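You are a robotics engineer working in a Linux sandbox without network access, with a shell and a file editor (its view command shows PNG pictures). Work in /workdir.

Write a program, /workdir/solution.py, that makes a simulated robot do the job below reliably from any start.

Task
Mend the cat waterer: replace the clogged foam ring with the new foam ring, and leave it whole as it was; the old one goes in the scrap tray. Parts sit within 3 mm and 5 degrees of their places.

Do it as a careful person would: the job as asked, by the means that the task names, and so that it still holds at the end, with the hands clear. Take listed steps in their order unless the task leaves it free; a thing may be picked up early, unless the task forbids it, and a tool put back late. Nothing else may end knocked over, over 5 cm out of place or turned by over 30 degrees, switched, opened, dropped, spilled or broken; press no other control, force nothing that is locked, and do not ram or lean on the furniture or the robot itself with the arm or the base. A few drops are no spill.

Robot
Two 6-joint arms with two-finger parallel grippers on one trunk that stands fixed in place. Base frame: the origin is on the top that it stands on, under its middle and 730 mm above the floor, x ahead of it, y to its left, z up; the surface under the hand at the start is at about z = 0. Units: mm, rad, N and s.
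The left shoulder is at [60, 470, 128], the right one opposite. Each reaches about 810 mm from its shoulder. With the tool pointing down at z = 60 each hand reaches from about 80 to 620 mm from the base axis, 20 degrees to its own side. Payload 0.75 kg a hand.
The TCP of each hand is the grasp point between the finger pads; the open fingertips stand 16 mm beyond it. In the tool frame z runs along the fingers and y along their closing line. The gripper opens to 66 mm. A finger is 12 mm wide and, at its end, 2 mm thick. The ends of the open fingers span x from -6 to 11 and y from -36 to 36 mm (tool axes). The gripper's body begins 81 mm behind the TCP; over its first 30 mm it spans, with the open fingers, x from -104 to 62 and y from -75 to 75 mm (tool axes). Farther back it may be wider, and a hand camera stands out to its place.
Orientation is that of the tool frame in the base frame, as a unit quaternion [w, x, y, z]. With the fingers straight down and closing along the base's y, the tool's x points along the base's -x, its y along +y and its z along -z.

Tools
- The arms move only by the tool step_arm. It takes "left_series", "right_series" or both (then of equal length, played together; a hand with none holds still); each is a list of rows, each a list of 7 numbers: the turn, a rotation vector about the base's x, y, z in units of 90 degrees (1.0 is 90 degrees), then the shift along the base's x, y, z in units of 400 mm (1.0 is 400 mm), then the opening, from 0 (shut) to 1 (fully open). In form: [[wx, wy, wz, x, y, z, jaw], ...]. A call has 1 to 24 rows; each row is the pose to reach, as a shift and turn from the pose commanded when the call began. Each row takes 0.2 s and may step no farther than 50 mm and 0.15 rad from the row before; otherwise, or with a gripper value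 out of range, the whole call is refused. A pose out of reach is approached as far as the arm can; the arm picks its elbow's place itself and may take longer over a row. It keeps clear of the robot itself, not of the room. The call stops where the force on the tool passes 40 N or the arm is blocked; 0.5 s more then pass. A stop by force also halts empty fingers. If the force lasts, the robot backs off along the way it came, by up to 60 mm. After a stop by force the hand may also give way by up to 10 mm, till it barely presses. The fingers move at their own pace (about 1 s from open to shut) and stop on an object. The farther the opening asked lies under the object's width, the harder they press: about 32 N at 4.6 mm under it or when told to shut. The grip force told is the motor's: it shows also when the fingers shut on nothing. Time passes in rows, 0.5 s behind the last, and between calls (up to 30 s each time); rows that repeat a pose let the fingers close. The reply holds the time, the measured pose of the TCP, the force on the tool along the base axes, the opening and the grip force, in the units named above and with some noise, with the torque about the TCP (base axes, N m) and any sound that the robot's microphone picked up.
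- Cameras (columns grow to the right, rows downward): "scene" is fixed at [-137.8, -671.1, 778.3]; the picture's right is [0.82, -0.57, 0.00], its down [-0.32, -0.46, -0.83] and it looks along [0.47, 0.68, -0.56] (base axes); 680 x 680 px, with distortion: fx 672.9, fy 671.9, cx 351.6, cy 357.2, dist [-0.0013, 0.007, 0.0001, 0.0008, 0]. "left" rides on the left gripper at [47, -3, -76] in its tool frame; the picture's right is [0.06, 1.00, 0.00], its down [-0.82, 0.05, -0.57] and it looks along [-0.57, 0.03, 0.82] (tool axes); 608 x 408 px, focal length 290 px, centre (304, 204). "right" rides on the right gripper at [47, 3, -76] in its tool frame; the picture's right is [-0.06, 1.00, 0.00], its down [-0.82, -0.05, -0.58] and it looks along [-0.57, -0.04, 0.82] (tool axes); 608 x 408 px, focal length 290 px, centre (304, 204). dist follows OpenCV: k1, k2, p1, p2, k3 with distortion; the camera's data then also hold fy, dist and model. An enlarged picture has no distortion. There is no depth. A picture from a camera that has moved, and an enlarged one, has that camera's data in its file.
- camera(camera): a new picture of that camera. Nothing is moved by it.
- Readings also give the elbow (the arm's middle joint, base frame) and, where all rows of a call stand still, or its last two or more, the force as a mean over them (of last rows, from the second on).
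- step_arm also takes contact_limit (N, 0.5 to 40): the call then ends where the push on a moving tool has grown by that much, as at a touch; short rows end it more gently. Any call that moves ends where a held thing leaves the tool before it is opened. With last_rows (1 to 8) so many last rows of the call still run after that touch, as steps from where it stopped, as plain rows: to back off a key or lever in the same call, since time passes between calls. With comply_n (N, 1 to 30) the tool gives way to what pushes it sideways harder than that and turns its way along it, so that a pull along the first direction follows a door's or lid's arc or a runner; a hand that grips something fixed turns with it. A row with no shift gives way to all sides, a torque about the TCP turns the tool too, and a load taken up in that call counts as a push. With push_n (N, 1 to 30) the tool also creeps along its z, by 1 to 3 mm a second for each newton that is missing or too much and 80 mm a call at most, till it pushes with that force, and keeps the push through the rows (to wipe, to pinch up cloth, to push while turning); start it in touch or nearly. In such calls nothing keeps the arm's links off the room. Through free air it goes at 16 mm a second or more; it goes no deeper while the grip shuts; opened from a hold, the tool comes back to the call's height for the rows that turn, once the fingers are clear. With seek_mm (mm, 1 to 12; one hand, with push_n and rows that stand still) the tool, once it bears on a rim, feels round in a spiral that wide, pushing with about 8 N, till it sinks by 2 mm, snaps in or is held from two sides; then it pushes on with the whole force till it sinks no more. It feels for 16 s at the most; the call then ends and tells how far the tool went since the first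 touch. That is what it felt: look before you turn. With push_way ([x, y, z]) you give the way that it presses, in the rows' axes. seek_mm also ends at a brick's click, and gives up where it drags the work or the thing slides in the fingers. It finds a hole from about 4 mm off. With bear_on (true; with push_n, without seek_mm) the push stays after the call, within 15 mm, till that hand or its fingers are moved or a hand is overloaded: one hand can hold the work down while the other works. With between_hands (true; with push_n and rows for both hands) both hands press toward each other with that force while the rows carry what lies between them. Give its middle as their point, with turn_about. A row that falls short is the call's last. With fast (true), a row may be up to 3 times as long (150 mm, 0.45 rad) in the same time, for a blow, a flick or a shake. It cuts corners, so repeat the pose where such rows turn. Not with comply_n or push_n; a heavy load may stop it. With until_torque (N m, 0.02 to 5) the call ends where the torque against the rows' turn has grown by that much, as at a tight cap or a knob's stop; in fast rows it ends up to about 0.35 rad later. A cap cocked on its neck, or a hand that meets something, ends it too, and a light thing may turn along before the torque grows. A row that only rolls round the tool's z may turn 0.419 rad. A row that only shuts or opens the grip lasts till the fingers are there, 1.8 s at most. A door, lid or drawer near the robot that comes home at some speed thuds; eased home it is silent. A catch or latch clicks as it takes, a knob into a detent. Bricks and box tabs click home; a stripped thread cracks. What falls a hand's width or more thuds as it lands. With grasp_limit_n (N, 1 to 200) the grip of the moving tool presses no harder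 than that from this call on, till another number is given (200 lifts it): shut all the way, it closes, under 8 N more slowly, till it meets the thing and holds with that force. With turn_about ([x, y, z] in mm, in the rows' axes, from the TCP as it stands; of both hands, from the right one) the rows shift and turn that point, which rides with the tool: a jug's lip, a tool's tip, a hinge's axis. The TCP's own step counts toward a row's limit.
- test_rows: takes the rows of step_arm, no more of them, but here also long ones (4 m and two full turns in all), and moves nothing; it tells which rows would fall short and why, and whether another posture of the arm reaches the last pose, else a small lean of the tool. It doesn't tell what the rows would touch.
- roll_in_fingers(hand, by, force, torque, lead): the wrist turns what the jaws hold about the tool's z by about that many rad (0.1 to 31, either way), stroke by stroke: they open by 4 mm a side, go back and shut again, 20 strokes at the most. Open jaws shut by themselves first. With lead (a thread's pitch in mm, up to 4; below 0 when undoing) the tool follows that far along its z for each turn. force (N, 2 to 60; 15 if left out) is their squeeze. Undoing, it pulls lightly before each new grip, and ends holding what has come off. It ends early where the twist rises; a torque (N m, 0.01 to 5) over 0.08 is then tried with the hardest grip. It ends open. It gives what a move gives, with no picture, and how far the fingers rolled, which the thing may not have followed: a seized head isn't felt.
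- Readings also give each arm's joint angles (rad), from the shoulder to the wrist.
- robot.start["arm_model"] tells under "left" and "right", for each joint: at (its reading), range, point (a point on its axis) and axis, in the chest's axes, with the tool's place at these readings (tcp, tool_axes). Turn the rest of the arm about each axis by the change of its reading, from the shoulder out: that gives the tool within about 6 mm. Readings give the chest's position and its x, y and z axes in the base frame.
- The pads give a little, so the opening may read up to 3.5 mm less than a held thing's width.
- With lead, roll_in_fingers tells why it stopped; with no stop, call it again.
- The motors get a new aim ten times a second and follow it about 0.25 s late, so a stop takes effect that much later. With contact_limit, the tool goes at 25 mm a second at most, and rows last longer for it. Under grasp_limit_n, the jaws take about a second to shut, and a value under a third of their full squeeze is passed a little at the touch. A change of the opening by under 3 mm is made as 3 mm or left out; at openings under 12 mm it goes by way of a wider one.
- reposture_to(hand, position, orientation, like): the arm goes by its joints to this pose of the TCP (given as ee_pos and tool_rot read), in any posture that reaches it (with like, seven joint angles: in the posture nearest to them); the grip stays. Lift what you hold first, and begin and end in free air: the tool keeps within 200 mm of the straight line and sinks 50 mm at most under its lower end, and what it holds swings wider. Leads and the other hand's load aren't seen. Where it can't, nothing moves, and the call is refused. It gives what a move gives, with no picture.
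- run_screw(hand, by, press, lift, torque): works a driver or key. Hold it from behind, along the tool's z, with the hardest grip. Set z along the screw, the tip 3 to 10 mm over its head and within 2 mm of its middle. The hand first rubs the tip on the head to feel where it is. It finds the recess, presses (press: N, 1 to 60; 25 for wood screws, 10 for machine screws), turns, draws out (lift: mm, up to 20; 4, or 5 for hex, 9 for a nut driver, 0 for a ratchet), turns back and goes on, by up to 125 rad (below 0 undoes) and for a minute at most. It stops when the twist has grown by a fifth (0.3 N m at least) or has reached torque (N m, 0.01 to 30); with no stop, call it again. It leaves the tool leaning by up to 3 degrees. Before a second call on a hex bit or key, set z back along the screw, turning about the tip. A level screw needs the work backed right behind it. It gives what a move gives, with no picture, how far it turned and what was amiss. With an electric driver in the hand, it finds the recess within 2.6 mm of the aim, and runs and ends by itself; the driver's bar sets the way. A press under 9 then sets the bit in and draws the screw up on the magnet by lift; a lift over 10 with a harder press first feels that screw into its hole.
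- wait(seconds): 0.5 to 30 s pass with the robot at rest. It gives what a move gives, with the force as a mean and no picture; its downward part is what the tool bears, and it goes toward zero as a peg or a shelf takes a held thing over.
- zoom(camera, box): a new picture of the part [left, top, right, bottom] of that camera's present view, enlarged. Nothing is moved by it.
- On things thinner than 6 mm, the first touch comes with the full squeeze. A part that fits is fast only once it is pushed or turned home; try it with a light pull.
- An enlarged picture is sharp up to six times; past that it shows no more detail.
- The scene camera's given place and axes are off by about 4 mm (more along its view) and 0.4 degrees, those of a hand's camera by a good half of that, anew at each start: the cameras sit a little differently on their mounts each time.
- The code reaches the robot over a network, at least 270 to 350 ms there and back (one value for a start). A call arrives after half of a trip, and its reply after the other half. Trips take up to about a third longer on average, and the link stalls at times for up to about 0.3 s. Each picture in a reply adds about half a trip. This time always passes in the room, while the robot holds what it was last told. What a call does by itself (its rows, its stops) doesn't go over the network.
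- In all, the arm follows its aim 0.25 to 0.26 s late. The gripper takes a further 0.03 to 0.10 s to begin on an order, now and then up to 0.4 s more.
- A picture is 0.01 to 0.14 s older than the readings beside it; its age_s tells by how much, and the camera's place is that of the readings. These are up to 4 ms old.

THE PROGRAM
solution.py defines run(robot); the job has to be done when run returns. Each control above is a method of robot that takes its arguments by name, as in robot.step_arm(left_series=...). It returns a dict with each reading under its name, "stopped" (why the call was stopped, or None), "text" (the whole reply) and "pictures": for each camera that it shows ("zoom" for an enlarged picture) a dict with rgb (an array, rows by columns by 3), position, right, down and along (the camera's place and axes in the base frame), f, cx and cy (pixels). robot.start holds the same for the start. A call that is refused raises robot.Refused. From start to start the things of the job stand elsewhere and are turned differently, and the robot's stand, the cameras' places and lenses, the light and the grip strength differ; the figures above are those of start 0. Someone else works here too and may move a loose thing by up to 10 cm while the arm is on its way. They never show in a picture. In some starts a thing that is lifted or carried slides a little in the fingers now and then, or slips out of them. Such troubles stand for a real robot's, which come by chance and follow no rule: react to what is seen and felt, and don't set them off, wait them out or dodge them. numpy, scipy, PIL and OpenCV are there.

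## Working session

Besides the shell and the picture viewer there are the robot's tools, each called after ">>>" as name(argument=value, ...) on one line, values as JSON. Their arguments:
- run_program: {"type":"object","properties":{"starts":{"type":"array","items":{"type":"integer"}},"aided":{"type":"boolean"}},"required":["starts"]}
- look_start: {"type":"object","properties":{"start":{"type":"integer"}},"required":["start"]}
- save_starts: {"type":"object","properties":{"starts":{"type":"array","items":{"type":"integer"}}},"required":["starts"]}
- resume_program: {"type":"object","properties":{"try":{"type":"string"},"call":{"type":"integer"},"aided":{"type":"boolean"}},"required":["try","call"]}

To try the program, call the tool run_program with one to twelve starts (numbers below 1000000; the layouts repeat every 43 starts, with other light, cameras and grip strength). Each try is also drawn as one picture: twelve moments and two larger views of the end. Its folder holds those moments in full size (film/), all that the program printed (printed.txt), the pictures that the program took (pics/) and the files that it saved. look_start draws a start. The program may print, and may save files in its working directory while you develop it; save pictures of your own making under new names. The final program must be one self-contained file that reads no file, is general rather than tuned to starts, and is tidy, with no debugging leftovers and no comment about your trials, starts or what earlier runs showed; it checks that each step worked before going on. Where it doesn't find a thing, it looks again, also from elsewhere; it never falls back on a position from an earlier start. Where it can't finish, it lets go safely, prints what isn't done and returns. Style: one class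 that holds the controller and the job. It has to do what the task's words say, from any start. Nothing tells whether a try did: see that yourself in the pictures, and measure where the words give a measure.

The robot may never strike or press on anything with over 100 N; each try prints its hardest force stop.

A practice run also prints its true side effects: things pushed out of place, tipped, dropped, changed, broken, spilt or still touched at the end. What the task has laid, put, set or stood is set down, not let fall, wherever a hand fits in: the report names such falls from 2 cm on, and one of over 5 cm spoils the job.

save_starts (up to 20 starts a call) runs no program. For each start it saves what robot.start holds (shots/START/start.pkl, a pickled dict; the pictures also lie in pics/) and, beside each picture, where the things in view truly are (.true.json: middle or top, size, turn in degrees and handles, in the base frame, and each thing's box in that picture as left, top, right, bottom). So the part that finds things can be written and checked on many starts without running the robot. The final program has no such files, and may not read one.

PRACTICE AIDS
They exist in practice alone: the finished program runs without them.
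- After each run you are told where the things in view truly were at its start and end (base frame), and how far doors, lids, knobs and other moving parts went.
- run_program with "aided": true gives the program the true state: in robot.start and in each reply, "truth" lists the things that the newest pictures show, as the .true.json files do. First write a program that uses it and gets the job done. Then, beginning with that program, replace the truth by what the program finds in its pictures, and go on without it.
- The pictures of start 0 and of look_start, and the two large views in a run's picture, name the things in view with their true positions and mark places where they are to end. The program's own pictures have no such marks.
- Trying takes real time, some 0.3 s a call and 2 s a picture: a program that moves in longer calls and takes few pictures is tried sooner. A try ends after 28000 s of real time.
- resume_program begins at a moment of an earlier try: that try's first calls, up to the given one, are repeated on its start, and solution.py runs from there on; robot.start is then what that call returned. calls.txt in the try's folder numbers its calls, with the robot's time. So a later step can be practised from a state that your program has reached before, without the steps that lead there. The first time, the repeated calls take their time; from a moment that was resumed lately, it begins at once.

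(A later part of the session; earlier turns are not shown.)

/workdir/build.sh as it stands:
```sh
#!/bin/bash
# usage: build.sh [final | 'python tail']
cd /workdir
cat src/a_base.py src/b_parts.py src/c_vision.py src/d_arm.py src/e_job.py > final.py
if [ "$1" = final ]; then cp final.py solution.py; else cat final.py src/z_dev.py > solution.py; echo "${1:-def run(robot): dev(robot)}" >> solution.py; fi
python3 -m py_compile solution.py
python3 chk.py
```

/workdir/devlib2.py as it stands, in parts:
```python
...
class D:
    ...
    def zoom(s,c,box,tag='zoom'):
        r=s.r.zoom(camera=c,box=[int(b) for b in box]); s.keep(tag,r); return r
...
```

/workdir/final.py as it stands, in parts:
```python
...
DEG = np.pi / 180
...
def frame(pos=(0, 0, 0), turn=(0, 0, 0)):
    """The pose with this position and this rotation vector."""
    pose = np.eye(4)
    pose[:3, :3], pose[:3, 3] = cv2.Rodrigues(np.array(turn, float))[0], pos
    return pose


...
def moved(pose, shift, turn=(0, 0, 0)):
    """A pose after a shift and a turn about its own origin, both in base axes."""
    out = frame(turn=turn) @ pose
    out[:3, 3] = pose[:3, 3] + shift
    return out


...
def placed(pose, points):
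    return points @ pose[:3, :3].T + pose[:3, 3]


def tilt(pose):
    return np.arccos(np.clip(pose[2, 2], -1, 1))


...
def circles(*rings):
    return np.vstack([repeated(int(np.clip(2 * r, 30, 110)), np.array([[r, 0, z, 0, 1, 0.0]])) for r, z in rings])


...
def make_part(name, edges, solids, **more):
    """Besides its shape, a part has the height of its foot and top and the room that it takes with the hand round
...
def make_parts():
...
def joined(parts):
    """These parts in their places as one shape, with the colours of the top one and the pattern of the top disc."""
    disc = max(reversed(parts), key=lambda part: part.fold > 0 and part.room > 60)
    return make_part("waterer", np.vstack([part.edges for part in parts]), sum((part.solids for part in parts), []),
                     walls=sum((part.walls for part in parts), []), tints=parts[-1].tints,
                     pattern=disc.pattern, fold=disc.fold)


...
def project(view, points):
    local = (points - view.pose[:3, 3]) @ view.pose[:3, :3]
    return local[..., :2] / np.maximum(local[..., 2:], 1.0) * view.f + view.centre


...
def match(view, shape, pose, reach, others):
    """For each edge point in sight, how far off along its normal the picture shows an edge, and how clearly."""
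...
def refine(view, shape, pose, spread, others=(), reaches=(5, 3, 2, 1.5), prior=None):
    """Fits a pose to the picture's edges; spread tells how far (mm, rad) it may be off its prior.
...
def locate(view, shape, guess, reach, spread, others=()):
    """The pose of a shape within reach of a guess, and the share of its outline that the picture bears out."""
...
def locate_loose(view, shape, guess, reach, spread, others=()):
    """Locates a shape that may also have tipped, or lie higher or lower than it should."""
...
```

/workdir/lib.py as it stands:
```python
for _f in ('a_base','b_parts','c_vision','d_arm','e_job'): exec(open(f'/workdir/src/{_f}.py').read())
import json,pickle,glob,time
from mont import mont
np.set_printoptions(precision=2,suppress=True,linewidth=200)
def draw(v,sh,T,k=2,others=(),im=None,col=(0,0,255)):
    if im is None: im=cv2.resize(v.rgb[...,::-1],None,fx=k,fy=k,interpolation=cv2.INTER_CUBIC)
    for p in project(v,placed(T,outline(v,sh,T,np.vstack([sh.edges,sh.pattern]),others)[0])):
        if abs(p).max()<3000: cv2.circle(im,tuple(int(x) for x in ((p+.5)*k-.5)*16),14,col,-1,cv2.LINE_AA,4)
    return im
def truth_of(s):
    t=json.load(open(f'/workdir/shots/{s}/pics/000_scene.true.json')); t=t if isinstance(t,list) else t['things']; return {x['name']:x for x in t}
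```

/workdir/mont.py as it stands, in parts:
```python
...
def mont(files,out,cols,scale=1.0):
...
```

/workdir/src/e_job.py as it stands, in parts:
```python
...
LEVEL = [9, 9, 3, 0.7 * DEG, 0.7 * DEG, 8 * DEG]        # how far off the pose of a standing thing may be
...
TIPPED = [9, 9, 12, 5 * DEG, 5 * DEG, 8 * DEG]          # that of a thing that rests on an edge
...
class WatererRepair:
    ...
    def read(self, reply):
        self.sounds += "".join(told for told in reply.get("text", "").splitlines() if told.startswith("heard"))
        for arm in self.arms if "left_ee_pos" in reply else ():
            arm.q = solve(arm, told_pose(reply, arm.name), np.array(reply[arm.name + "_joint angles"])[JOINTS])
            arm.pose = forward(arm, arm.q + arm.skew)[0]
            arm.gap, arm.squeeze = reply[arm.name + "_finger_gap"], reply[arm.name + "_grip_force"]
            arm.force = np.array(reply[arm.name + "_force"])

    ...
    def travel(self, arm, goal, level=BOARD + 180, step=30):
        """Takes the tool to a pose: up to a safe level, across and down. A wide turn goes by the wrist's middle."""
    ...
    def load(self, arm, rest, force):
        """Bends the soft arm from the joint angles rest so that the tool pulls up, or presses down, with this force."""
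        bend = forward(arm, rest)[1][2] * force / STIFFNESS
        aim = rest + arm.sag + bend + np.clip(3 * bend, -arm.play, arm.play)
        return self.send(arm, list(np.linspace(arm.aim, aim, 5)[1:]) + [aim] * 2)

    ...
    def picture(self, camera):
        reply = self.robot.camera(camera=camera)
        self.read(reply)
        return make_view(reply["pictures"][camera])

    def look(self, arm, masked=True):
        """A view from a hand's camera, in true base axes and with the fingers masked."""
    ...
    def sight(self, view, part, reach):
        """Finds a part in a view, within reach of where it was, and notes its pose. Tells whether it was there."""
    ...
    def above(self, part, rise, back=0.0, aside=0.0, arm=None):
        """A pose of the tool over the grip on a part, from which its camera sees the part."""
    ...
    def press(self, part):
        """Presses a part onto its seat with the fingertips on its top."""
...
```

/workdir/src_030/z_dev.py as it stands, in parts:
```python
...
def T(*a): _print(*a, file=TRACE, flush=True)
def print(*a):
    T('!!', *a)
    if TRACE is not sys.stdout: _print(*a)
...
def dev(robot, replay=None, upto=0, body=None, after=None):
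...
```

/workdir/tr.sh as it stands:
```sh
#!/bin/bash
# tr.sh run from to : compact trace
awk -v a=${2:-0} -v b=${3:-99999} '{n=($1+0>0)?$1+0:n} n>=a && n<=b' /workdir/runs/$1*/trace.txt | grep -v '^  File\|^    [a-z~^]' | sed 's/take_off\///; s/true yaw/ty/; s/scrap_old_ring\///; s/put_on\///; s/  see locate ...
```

```bash
cd /workdir && grep -h 'hold_down/load' runs/029*/trace.txt runs/031*/trace.txt | sed 's/.*F \[//; s/\].*//' | awk -F, '{printf "%d ", $3} END {print ""}'; cat dr.py o3.py; ls runs/031_start35/pics | head -40
```

```text
23 22 23 28 19 26 21 27 21 29 21 25 22 24 23 24 18 27 20 26 20 22 20 24 19 28 20 23 20 26 21 28 19 26 22 24 31 22 25 21 28 21 23 22 28 20 28 
"""dump the fits of a run (with its own solution.py) to /tmp/RUN.pkl for offline vision work"""
import sys,io,contextlib,pickle,re
def load(run):
    src=open(f'/workdir/runs/{run}/solution.py').read(); g={'OFFLINE':True,'SEEN':[]}; buf=io.StringIO()
    src=src.replace('def run(robot): dev(robot,','def run(robot): dev(None,').replace('def run(robot): dev(robot)','def run(robot): dev(None)')
    with contextlib.redirect_stdout(buf):
        exec(compile(src,'s','exec'),g); Tape=g['Tape']
        class T2(Tape):
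            def __init__(s,robot,replay=None,upto=0): Tape.__init__(s,None,run,10**6)
        g['Tape']=T2
        class R: start=pickle.load(open(f'/workdir/runs/{run}/log.pkl','rb'))[0][2]
        try: g['run'](R)
        except SystemExit: pass
    return g
if __name__=='__main__':
    for run in sys.argv[1:]:
        g=load(run); out=[]
        for n,v,sh,T,q,a,k in g['SEEN']: v.maps={}; out.append((n,v,sh,T,q,a,k))
        pickle.dump(out,open(f'/tmp/{run}.pkl','wb'))
import sys,pickle
from rp import overlay,mont,np
g={}; exec(open('lib.py').read(),g); ims=[]
for a in sys.argv[1:]:
    if '_' in a: g['SEEN']=pickle.load(open(f'/tmp/{a}.pkl','rb')); continue
    n,_,w=a.partition(':'); n=int(n); w=int(w) if w else -1
    L=[e for e in g['SEEN'] if e[0]==n and e[2].name!='fingertips']
    v,sh,T=L[w][1:4]
    P=g['project'](v,g['placed'](T,np.vstack([sh.edges,sh.pattern])[:,:3])); lo,hi=P.min(0),P.max(0); c=(lo+hi)/2; r=min(204,max(hi-lo)/2*1.5+15)
    c=np.clip(c,r,np.array(v.rgb.shape[1::-1])-r)
    ims.append(overlay(g,n,190/r,[c[0]-r,c[1]-r,c[0]+r,c[1]+r],which=[w]))
mont(ims,'m.png',min(4,len(ims)),1.0)
000_left.json
000_left.png
000_right.json
000_right.png
000_scene.json
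000_scene.png
001_scene.json
001_scene.png
002_scene.json
002_scene.png
004_left.json
004_left.png
005_left.json
005_left.png
008_left.json
008_left.png
010_left.json
010_left.png
013_left.json
013_left.png
017_right.json
017_right.png
018_right.json
018_right.png
020_right.json
020_right.png
024_left.json
024_left.png
034_left.json
034_left.png
049_left.json
049_left.png
057_left.json
057_left.png
064_left.json
064_left.png
067_left.json
067_left.png
069_left.json
069_left.png
```

```bash
cd /workdir && cat mont.py; python3 - <<'E'
import cv2,numpy as np
d='runs/031_start35/pics/'
import os
fs=sorted(f for f in os.listdir(d) if f.endswith('left.png'))
print(fs)
ims=[cv2.imread(d+f) for f in ('034_left.png','049_left.png','067_left.png','069_left.png')]
cv2.imwrite('m.png',np.vstack([np.hstack(ims[:2]),np.hstack(ims[2:])]))
E
grep -n '' runs/031_start35/calls.txt | sed -n '44,70p' | cut -c1-100
```

```text
import sys,cv2,numpy as np
def mont(files,out,cols,scale=1.0):
    ims=[cv2.imread(f) if isinstance(f,str) else f for f in files]
    ims=[cv2.resize(i,None,fx=scale,fy=scale,interpolation=cv2.INTER_AREA if scale<1 else cv2.INTER_CUBIC) for i in ims]
    h=max(i.shape[0] for i in ims); w=max(i.shape[1] for i in ims)
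    rows=(len(ims)+cols-1)//cols
    M=np.zeros((rows*h,cols*w,3),np.uint8)
    for k,i in enumerate(ims):
        M[k//cols*h:k//cols*h+i.shape[0],k%cols*w:k%cols*w+i.shape[1]]=i
        if isinstance(files[k],str): cv2.putText(M,files[k][-22:],(k%cols*w+3,k//cols*h+12),0,0.4,(0,255,255),1)
    cv2.imwrite(out,M)
if __name__=='__main__':
    mont(sys.argv[4:],sys.argv[1],int(sys.argv[2]),float(sys.argv[3]))
['000_left.png', '004_left.png', '005_left.png', '008_left.png', '010_left.png', '013_left.png', '024_left.png', '034_left.png', '049_left.png', '057_left.png', '064_left.png', '067_left.png', '069_left.png', '072_left.png', '075_left.png', '078_left.png', '084_left.png', '087_left.png', '090_left.png', '093_left.png', '095_left.png']
44:44 85.6 s step_arm
45:45 85.9 s camera
46:46 87.9 s step_arm
47:47 89.8 s step_arm
48:48 91.2 s step_arm
49:49 93.2 s step_arm
50:50 93.6 s camera
51:51 98.3 s step_arm
52:52 98.7 s camera
53:53 102.4 s step_arm
54:54 102.7 s camera
55:55 113.2 s step_arm
56:56 113.5 s camera
57:57 123.7 s step_arm
58:58 124.0 s camera
59:59 131.0 s step_arm
60:60 131.3 s camera
61:61 140.5 s step_arm
62:62 144.9 s step_arm
63:63 145.2 s camera
64:64 150.4 s step_arm
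65:65 150.7 s camera
66:66 154.3 s step_arm
67:67 154.7 s camera
68:68 165.7 s step_arm
69:69 166.0 s camera
70:70 175.4 s step_arm
```

View /workdir/m.png

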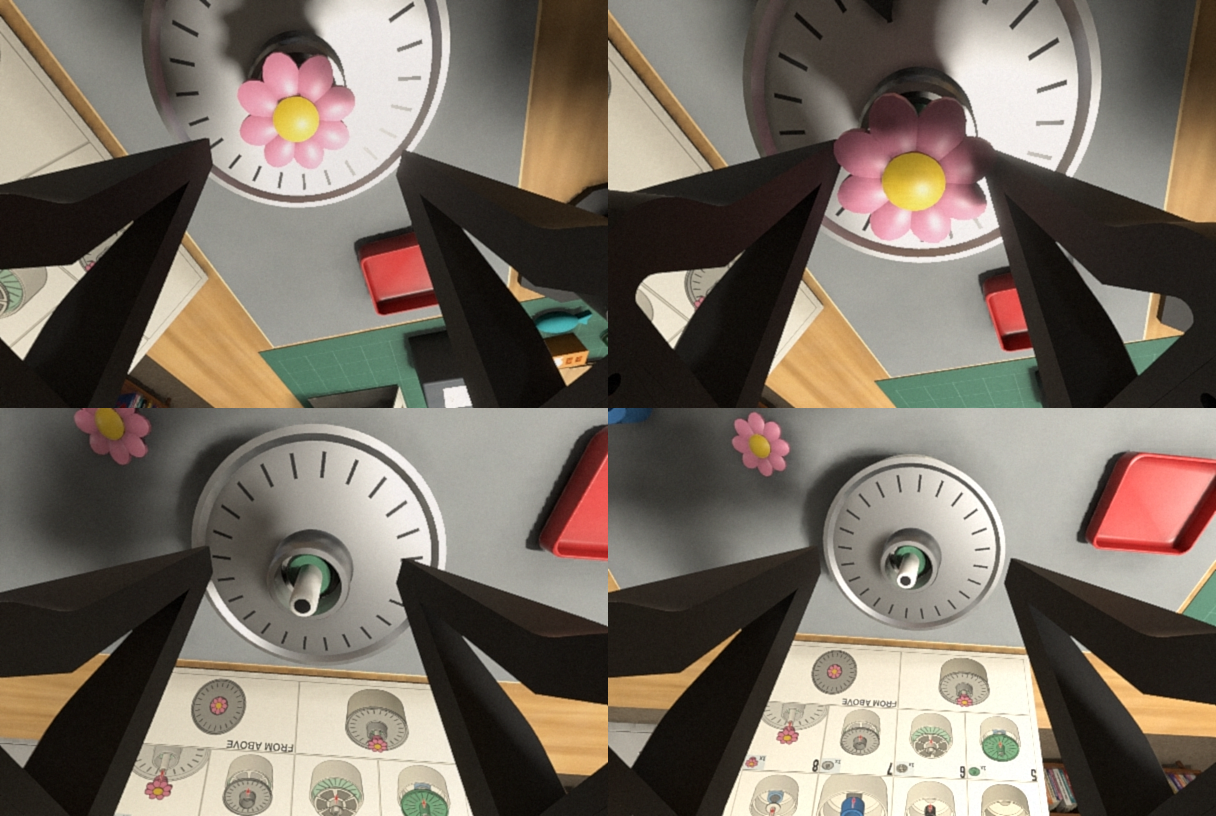

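```bash
cd /workdir && cat > tail1.py <<'E'
def show(job, tape):
    job.picture('left')
    T('TRUTH', [(n[:12], t.get('centre') or t.get('middle'), t.get('tilt')) for n, t in tape.truth.items() if any(k in n for k in ('riser','filter','steel','basin','pump','ring'))])
def after(job, tape):
    job.left.jaw = 1.0
    job.travel(job.left, job.above(job.lid, 90, 40)); show(job, tape)
    view = job.look(job.left)
    pose, q = locate(view, job.lid, job.basin.pose, 15, TIPPED)
    job.riser.pose = moved(job.basin.pose, (0, 0, 0))
    job.sounds = ''
    job.press(job.riser)
    job.travel(job.left, job.above(job.lid, 90, 40)); show(job, tape)
    T(job.sight(job.look(job.left), job.lid, 15), job.sounds)
def run(robot): dev(robot, '031_start35', 50, after=after)
E
./build.sh "$(cat tail1.py)"
```

```text
(no output)
```

>>> resume_program(try="031_start35", call=50, aided=true)

```text
start 35: the program ran to its end; ended at 129 s after 16 calls; force stops 1, the hardest at 46 N; side effects: none; picture: runs/032_start35/film.png
truly, at the start (base frame, mm): new foam ring middle [249.0, -135.0, 25.0], turned -17.0 degrees; filter tray middle [360.0, 150.0, 77.0], turned -90.0 degrees; carbon filter middle [360.0, 150.0, 77.0], turned -90.0 degrees; steel top middle [360.0, 150.0, 91.0], turned -90.0 degrees; riser tube middle [360.0, 150.0, 90.0], turned -90.0 degrees; flower spout middle [360.0, 150.0, 131.0], turned -90.0 degrees; scrap top [310.0, 420.0, 13.0], turned -90.0 degrees; scrap tray middle [310.0, 420.0, 22.0], turned -90.0 degrees; red shorts middle [304.0, -429.0, 34.0], its own corners (two of the hem, then the upper outer ends) [[258.0, -419.0, 1.0], [267.0, -548.0, 1.0], [371.0, -547.0, 5.0], [397.0, -399.0, 2.0]], the middle of its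 top edge [324.0, -505.0, 1.0], 18% lying open; address label middle [240.0, 660.0, 77.0], turned -90.0 degrees; waterer basin middle [360.0, 150.0, 44.0], turned -90.0 degrees; label feeder middle [266.0, 660.0, 40.0], turned -90.0 degrees; grey project board middle [360.0, 150.0, 5.0], turned -90.0 degrees; toy fish middle [97.0, 615.0, 13.0], turned -5.0 degrees
truly, at the end (base frame, mm): new foam ring middle [249.0, -135.0, 25.0], turned -17.0 degrees; filter tray middle [361.0, 151.0, 86.0], turned -91.0 degrees; carbon filter middle [361.0, 151.0, 86.0], turned -91.0 degrees; steel top middle [360.0, 150.0, 101.0], turned -91.0 degrees; riser tube middle [361.0, 150.0, 102.0], turned -91.0 degrees; flower spout middle [285.0, -3.0, 23.0], turned -90.0 degrees; scrap top [310.0, 420.0, 13.0], turned -90.0 degrees; waterer basin middle [361.0, 150.0, 44.0], turned -90.0 degrees; grey project board middle [360.0, 150.0, 5.0], turned -90.0 degrees; scrap tray middle [310.0, 420.0, 22.0], turned -90.0 degrees; red shorts middle [304.0, -429.0, 34.0], its own corners (two of the hem, then the upper outer ends) [[258.0, -419.0, 1.0], [267.0, -548.0, 1.0], [371.0, -547.0, 5.0], [397.0, -399.0, 2.0]], the middle of its top edge [324.0, -505.0, 1.0], 18% lying open; cat waterer leaflet middle [657.0, 150.0, 133.0], turned -90.0 degrees
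calls 66 time 128.0
```

```bash
cd /workdir && ./tr.sh 032_start35 51 70; grep TRUTH runs/032_start35/trace.txt
```

```text
51 L travel [312.5 142. 201.3] F [2.4, -3.8, 1.6] gap 66.0 0.0 
TRUTH [('new foam rin', [249.0, -135.0, 25.0], 0), ('filter tray', [361.0, 152.0, 86.0], 9), ('carbon filte', [361.0, 152.0, 86.0], 9), ('steel top', [361.0, 150.0, 101.0
53 see steel top [355.3 156.9 19.7] [6.7 -1.2 -1.6] q 0.81 err [-7.4 -2.7 0.1] ty -91.0 tilt 7
54 L press/travel [355.5 148.6 178.4] F [-0.1, -0.6, 1.1] gap 0.0 26.2 
55 L press/settle [356.9 146.6 173.1] F [0.7, -0.4, 2.3] gap 0.0 25.8 
56 L press/lower [356.5 146.7 157.6] F [-0.1, 1.0, 6.5] gap 0.0 25.9 row 7: touch
57 L press/lower [357.5 146.5 157.7] F [0.3, 0.6, 4.3] gap 0.0 25.4 row 1: touch
58 L press/push_home/load [358. 146.3 157.6] F [1.3, -1.97, 21.06] gap 0.0 25.4 
59 L press/push_home/load [357.5 146.8 157.4] F [0.11, -0.04, 25.36] gap 0.0 25.7 
60 L press/push_home/load [357. 147.1 157.2] F [-0.27, 0.24, 30.83] gap 0.0 25.5 
61 L press/push_home/load [356.6 147.7 157.2] F [-0.98, 1.45, 34.45] gap 0.0 25.7 
62 L press/push_home/load [356.9 147.8 157.7] F [-0.9, 0.6, 1.9] gap 0.0 0.1 row 3: the force on the tool passed its limit at stops so far: 1, the hardest at 46 N
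63 L press [356. 143.1 182.4] F [-3.7, 3.1, -1.7] gap 0.0 0.1 stops so far: 1, the hardest at 46 N
64 L travel [314.7 148.2 196.5] F [2.0, -3.9, 0.7] gap 66.0 0.0 stops so far: 1, the hardest at 46 N
TRUTH [('new foam rin', [249.0, -135.0, 25.0], 0), ('filter tray', [361.0, 151.0, 86.0], 9), ('carbon filte', [361.0, 151.0, 86.0], 9), ('steel top', [360.0, 150.0, 101.0
66 see waterer [357.8 147.3 9.6] [0. 0.1 -2.8] q 0.27 err [-3.2 -2.8 0.6] ty -90.0 tilt 0
False 
left skew [20.4 -2.6 13.5 -16.6 -10.9 -41. ] mount [1.9 0.7 -0.4] play [3. 19. 8.9 3.3 4.9 4.7]
right skew [12.1 -13.8 24. -0.6 -26.7 -5.7] mount [-2.1 0.2 0.6] play [2.6 20.2 11.6 5.5 5.5 5.6]
!! calls 66 time 128.0
TRUTH [('new foam rin', [249.0, -135.0, 25.0], 0), ('filter tray', [361.0, 152.0, 86.0], 9), ('carbon filte', [361.0, 152.0, 86.0], 9), ('steel top', [361.0, 150.0, 101.0], 7), ('riser tube', [360.0, 150.0, 102.0], 7), ('waterer basi', [361.0, 150.0, 44.0], 0)]
TRUTH [('new foam rin', [249.0, -135.0, 25.0], 0), ('filter tray', [361.0, 151.0, 86.0], 9), ('carbon filte', [361.0, 151.0, 86.0], 9), ('steel top', [360.0, 150.0, 101.0], 7), ('riser tube', [361.0, 150.0, 102.0], 6), ('waterer basi', [361.0, 150.0, 44.0], 0)]
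```

```bash
cd /workdir && cat rp.py | head -40; cat lib.py | head -5; for r in 28 29 30 31 32 33 34 35 36 37 38 40; do grep -m1 -A1 'pull_loose' runs/031_start$r/trace.txt >/dev/null; done; cat > rt.py <<'E'
import sys,pickle,re,cv2,numpy as np
from mont import mont
ims=[]
for run in sys.argv[1:]:
    L=pickle.load(open(f'runs/{run}/log.pkl','rb'))
    tr=open(f'runs/{run}/trace.txt').read().splitlines()
    i=next(i for i,l in enumerate(tr) if 'pull_loose' in l)
    n=int(next(l for l in tr[i:] if ' see ' in l).split()[0])
    im=cv2.imdecode(L[n][2]['pictures']['left']['png'],1)[:230,150:460,::-1].copy()
    cv2.putText(im,run[-7:],(3,220),0,0.5,(0,255,255),1); ims.append(im)
mont(ims,'m.png',4,1.0)
E
python3 rt.py $(cd runs; ls -d 031*)
```

```text
"""offline replay: from rp import *; replay('014_start17'); then pictures by show(n)"""
import sys,io,os,contextlib
os.system('cd /workdir; cat src/a_base.py src/b_parts.py src/c_vision.py src/d_arm.py src/e_job.py src/z_dev.py > /tmp/rp_src.py')
from mont import mont
import numpy as np,cv2
def replay(run,upto=10**6,quiet=True,body=None):
    g={'OFFLINE':True,'SEEN':[]}; buf=io.StringIO()
    with contextlib.redirect_stdout(buf if quiet else sys.stdout):
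        exec(compile(open('/tmp/rp_src.py').read(),'/tmp/rp_src.py','exec'),g)
        try: g['dev'](None,run,upto,body)
        except SystemExit: pass
    g['OUT']=buf.getvalue(); return g
def overlay(g,n,k=1,crop=None,which=None):
    im=None; L=[e for e in g['SEEN'] if e[0]==n and e[2].name!='fingertips']
    for i,(m,v,sh,T,q,a,kw) in enumerate(L if which is None else [L[w] for w in which]):
        if im is None: im=cv2.resize((v.rgb[...,::-1]*(0.7+0.3*v.free[...,None])+60*(1-v.free[...,None])*np.array([1,0,0])).clip(0,255).astype(np.uint8),None,fx=k,fy=k,interpolation=cv2.INTER_CUBIC)
        oth=next((x for x in a if isinstance(x,list) and x and isinstance(x[0],tuple) and isinstance(x[0][0],list)),())
        for p in g['project'](v,g['placed'](T,g['outline'](v,sh,T,np.vstack([sh.edges,sh.pattern]),oth)[0])):
            if abs(p).max()<3000: cv2.circle(im,tuple(int(x) for x in ((p+.5)*k-.5)*16),13,[(0,0,255),(0,200,0),(255,0,255),(0,200,255)][i%4],-1,cv2.LINE_AA,4)
    if crop: im=im[int(crop[1]*k):int(crop[3]*k),int(crop[0]*k):int(crop[2]*k)].copy()
    cv2.putText(im,str(n),(3,14),0,.5,(0,255,255),1); return im
for _f in ('a_base','b_parts','c_vision','d_arm','e_job'): exec(open(f'/workdir/src/{_f}.py').read())
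import json,pickle,glob,time
from mont import mont
np.set_printoptions(precision=2,suppress=True,linewidth=200)
def draw(v,sh,T,k=2,others=(),im=None,col=(0,0,255)):
```

View /workdir/m.png

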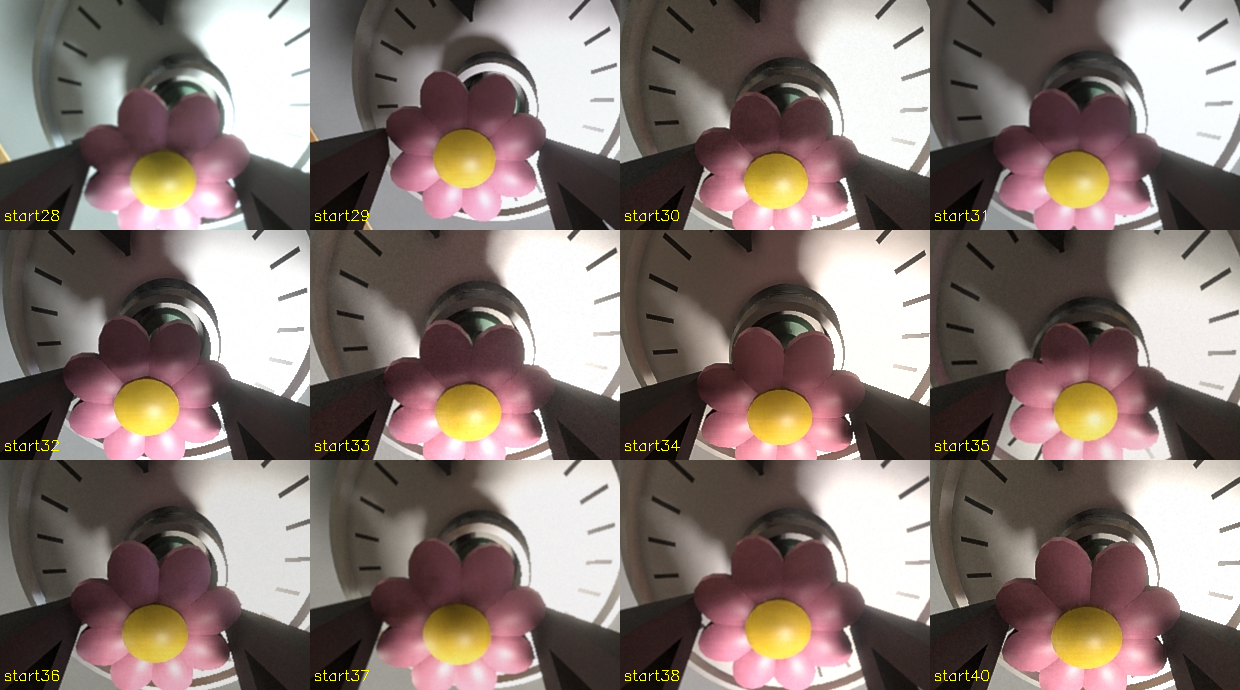

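```bash
cd /workdir && ls runs/031_start35/film; cat > tail1.py <<'E'
def after(job, tape):
    for cam, box in (('scene', [300, 200, 480, 380]),):
        r = tape.zoom(camera=cam, box=box)
    job.picture('right')
def run(robot): dev(robot, '031_start35', 31, after=after)
E
./build.sh "$(cat tail1.py)"
```

```text
00_0s.png
01_10s.png
02_25s.png
03_44s.png
04_56s.png
05_75s.png
06_88s.png
07_113s.png
08_131s.png
09_154s.png
10_175s.png
11_206s.png
```

>>> resume_program(try="031_start35", call=31, aided=true)

```text
start 35: the program ran to its end; ended at 68 s after 2 calls; force stops 0; side effects: fo dish is still touched; fo flower is still touched; picture: runs/033_start35/film.png
truly, at the start (base frame, mm): new foam ring middle [249.0, -135.0, 25.0], turned -17.0 degrees; filter tray middle [360.0, 150.0, 77.0], turned -90.0 degrees; carbon filter middle [360.0, 150.0, 77.0], turned -90.0 degrees; steel top middle [360.0, 150.0, 91.0], turned -90.0 degrees; riser tube middle [360.0, 150.0, 90.0], turned -90.0 degrees; flower spout middle [360.0, 150.0, 131.0], turned -90.0 degrees; scrap top [310.0, 420.0, 13.0], turned -90.0 degrees; scrap tray middle [310.0, 420.0, 22.0], turned -90.0 degrees; red shorts middle [304.0, -429.0, 34.0], its own corners (two of the hem, then the upper outer ends) [[258.0, -419.0, 1.0], [267.0, -548.0, 1.0], [371.0, -547.0, 5.0], [397.0, -399.0, 2.0]], the middle of its top edge [324.0, -505.0, 1.0], 18% lying open; address label middle [240.0, 660.0, 77.0], turned -90.0 degrees; waterer basin middle [360.0, 150.0, 44.0], turned -90.0 degrees; label feeder middle [266.0, 660.0, 40.0], turned -90.0 degrees; grey project board middle [360.0, 150.0, 5.0], turned -90.0 degrees; toy fish middle [97.0, 615.0, 13.0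], turned -5.0 degrees
truly, at the end (base frame, mm): new foam ring middle [249.0, -135.0, 25.0], turned -17.0 degrees; filter tray middle [360.0, 150.0, 77.0], turned -90.0 degrees; carbon filter middle [360.0, 150.0, 77.0], turned -90.0 degrees; steel top middle [360.0, 150.0, 91.0], turned -90.0 degrees; riser tube middle [360.0, 149.0, 90.0], turned -90.0 degrees; flower spout middle [361.0, 149.0, 131.0], turned -90.0 degrees; scrap top [310.0, 420.0, 13.0], turned -90.0 degrees; waterer basin middle [360.0, 150.0, 44.0], turned -90.0 degrees; grey project board middle [360.0, 150.0, 5.0], turned -90.0 degrees; cat waterer leaflet middle [657.0, 150.0, 133.0], turned -90.0 degrees; scrap tray middle [310.0, 420.0, 22.0], turned -90.0 degrees
calls 33 time 58.8
```

```bash
cd /workdir && ls runs/033_start35/pics; python3 - <<'E'
import glob,cv2
from mont import mont
fs=sorted(glob.glob('runs/033_start35/pics/*.png'))
print(fs)
mont([f for f in fs if 'zoom' in f or 'right' in f][-2:],'m.png',2,1.0)
E
```

```text
042_zoom.json
042_zoom.png
044_right.json
044_right.png
['runs/033_start35/pics/042_zoom.png', 'runs/033_start35/pics/044_right.png']
```

View /workdir/m.png

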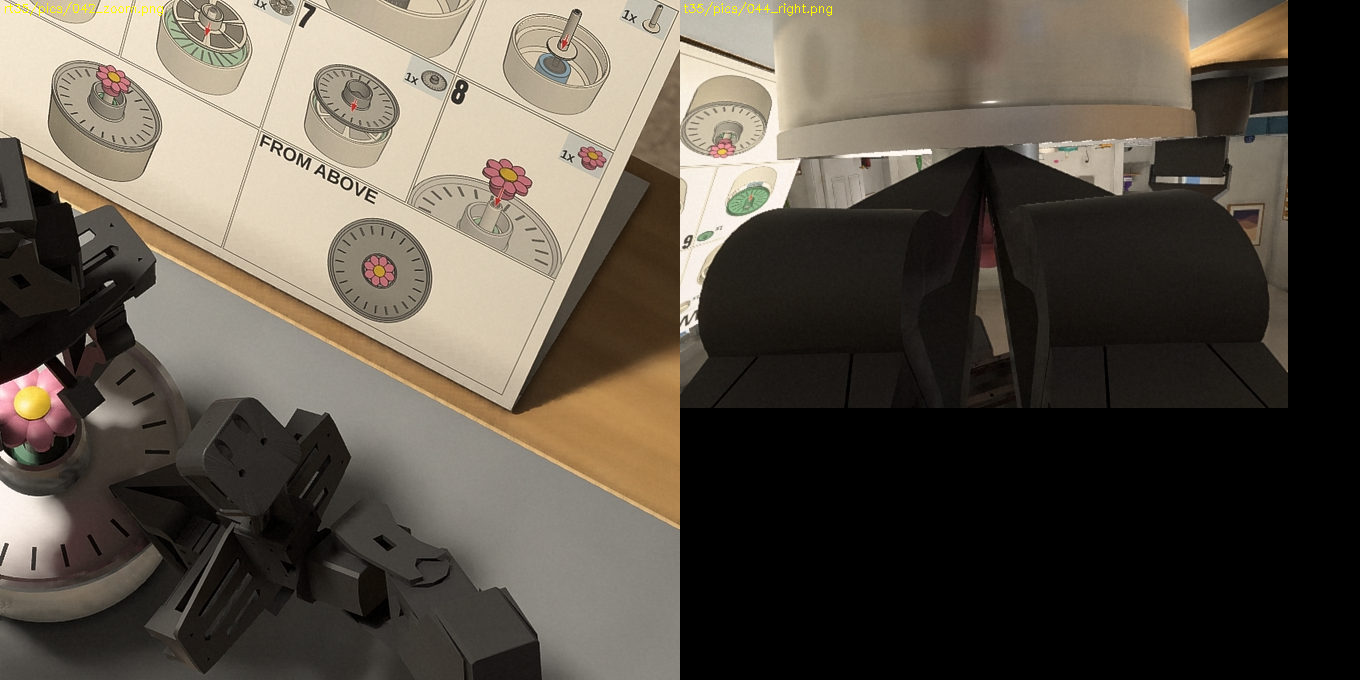

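```bash
cd /workdir && ./build.sh && (for r in 28 29 30 31 32 33 34 36 37 38 40; do python3 dr.py 031_start$r & done; wait) 2>&1 | tail -3; nproc; cat > t_pump.py <<'E'
import sys
exec(open('lib.py').read())
P=make_parts(); basin,pump=P[:2]
for run in sys.argv[1:]:
    S=pickle.load(open(f'/tmp/{run}.pkl','rb'))
    for n,v,sh,T,q,a,k in S:
        if sh.name=='waterer' and len(sh.edges)==len(basin.edges)+len(pump.edges) and len(a)==3 and not np.iterable(a[1]):
            b,qb=refine(v,basin,T,LEVEL,[(pump.solids,T)],(4,3,2,1.5))
            p,qp=locate_loose(v,pump,frame(T[:3,3]),6,LEVEL,[(basin.solids,b)])
            m=frame((0,0,30)); off=(inv(b@m)@p@m)
            p2,qp2=locate(v,pump,b,6,[9,9,0.5,.2*DEG,.2*DEG,.1],[(basin.solids,b)]); off2=(inv(b@m)@p2@m)
            print(run,n,'q %.2f %.2f %.2f'%(q,qb,qp),off[:3,3],'%.1f'%(tilt(off)/DEG),'| %.2f'%qp2,off2[:3,3],'whole-pump',(T@m-p@m)[:3,3])
E
python3 t_pump.py $(cd runs; ls -d 031* | grep -v 35)
```

```text
Shell command timed out.
Tool interaction exceeded 880.0 seconds.
```

```bash

```

```text
(no output)
```

```bash
cd /workdir; nproc; free -g; ps aux --sort=-%cpu | head -8 | cut -c1-150; ls -la /tmp/031* 2>/dev/null; ls t_pump.py
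```

```text
2
               total        used        free      shared  buff/cache   available
Mem:               3           0           3           0           0           3
Swap:              0           0           0
USER       PID %CPU %MEM    VSZ   RSS TTY      STAT START   TIME COMMAND
root        51  0.8  0.0      0     0 ?        S    Jan02   9:34 [kswapd0]
root         1  0.2  0.3  66868 12704 ?        S<Ll Jan02   2:33 /process_api --firecracker-init --addr 0.0.0.0:2024 --max-ws-buffer-size 32768 --bloc
root      8051  0.0  0.0      0     0 ?        I    03:01   0:04 [kworker/0:1-cgroup_pidlist_destroy]
root      8670  0.0  0.0      0     0 ?        I    03:45   0:01 [kworker/1:1-virtio_vsock]
root       356  0.0  0.0      0     0 ?        I<   Jan02   0:09 [kworker/1:1H-kblockd]
root        15  0.0  0.0      0     0 ?        I    Jan02   0:04 [rcu_preempt]ls: cannot access 't_pump.py': No such file or directory
```

```bash
cd /workdir && ./build.sh && cat > t_pump.py <<'E'
import sys
exec(open('lib.py').read())
P=make_parts(); basin,pump=P[:2]
for run in sys.argv[1:]:
    S=pickle.load(open(f'/tmp/{run}.pkl','rb'))
    for n,v,sh,T,q,a,k in S:
        if sh.name=='waterer' and len(sh.edges)==len(basin.edges)+len(pump.edges) and len(a)==3 and not np.iterable(a[1]):
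            b,qb=refine(v,basin,T,LEVEL,[(pump.solids,T)],(4,3,2,1.5))
            p,qp=locate_loose(v,pump,frame(T[:3,3]),6,LEVEL,[(basin.solids,b)])
            m=frame((0,0,30)); off=(inv(b@m)@p@m)
            p2,qp2=locate(v,pump,b,6,[9,9,0.5,.2*DEG,.2*DEG,.1],[(basin.solids,b)]); off2=(inv(b@m)@p2@m)
            print(run,n,'q %.2f %.2f %.2f'%(q,qb,qp),off[:3,3],'%.1f'%(tilt(off)/DEG),'| %.2f'%qp2,off2[:3,3],'whole-pump',(T@m-p@m)[:3,3])
E
export OMP_NUM_THREADS=1 OPENBLAS_NUM_THREADS=1; time (ulimit -v 2600000; timeout 200 python3 dr.py 031_start30); ls -la /tmp/031*
```

```text
-rw-r--r-- 1 agent agent 112534143 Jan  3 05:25 /tmp/031_start30.pkl
real	0m23.741s
user	0m23.238s
sys	0m0.829s
```

```bash
cd /workdir && export OMP_NUM_THREADS=1 OPENBLAS_NUM_THREADS=1; ulimit -v 2600000; for r in 28 29 31 32 33 34 36 37 38 40; do timeout 100 python3 dr.py 031_start$r 2>&1 | tail -1; done; timeout 120 python3 t_pump.py $(cd runs; ls -d 031* | grep -v 35); df -h /tmp | tail -1
```

```text
031_start28 138 q 0.41 0.48 0.35 [ 2.5   0.42 -4.71] 0.1 | 0.26 [-1.65 -1.01 -0.05] whole-pump [-2.42 -0.55  4.41]
031_start28 160 q 0.41 0.47 0.39 [ 1.47  0.19 -4.23] 0.2 | 0.30 [-1.96 -0.72 -0.11] whole-pump [-1.42 -0.2   4.28]
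031_start28 189 q 0.46 0.53 0.40 [ 1.35  0.04 -3.97] 0.2 | 0.31 [-1.87 -0.84 -0.08] whole-pump [-1.34 -0.08  4.  ]
031_start29 143 q 0.53 0.61 0.39 [ 2.21  0.35 -4.41] 0.2 | 0.28 [-0.18 -0.34 -0.07] whole-pump [-2.15 -0.45  4.28]
031_start30 137 q 0.47 0.56 0.39 [ 2.35  0.35 -4.36] 0.1 | 0.35 [-1.71 -0.74 -0.08] whole-pump [-2.29 -0.38  4.25]
031_start32 142 q 0.49 0.56 0.40 [ 1.56  0.21 -3.85] 0.1 | 0.34 [-1.75 -0.72 -0.08] whole-pump [-1.53 -0.21  3.81]
031_start33 140 q 0.49 0.57 0.43 [ 1.92  0.33 -4.17] 0.1 | 0.36 [-1.65 -0.75 -0.1 ] whole-pump [-1.9  -0.36  4.19]
031_start34 148 q 0.52 0.60 0.41 [ 1.31  0.19 -3.52] 0.2 | 0.37 [-1.73 -0.63 -0.05] whole-pump [-1.28 -0.21  3.51]
031_start36 136 q 0.50 0.58 0.38 [ 1.44  0.23 -3.85] 0.5 | 0.32 [-2.01 -0.69 -0.13] whole-pump [-1.38 -0.28  3.76]
031_start37 140 q 0.48 0.56 0.38 [ 1.69  0.17 -4.25] 0.2 | 0.29 [-1.97 -0.71 -0.1 ] whole-pump [-1.67 -0.23  4.27]
031_start40 161 q 0.52 0.58 0.51 [ 1.57  0.01 -3.66] 2.4 | 0.36 [-1.67 -0.06 -0.27] whole-pump [-1.56 -0.03  3.68]
/dev/vda        252G  6.5G   75G   8% /
```

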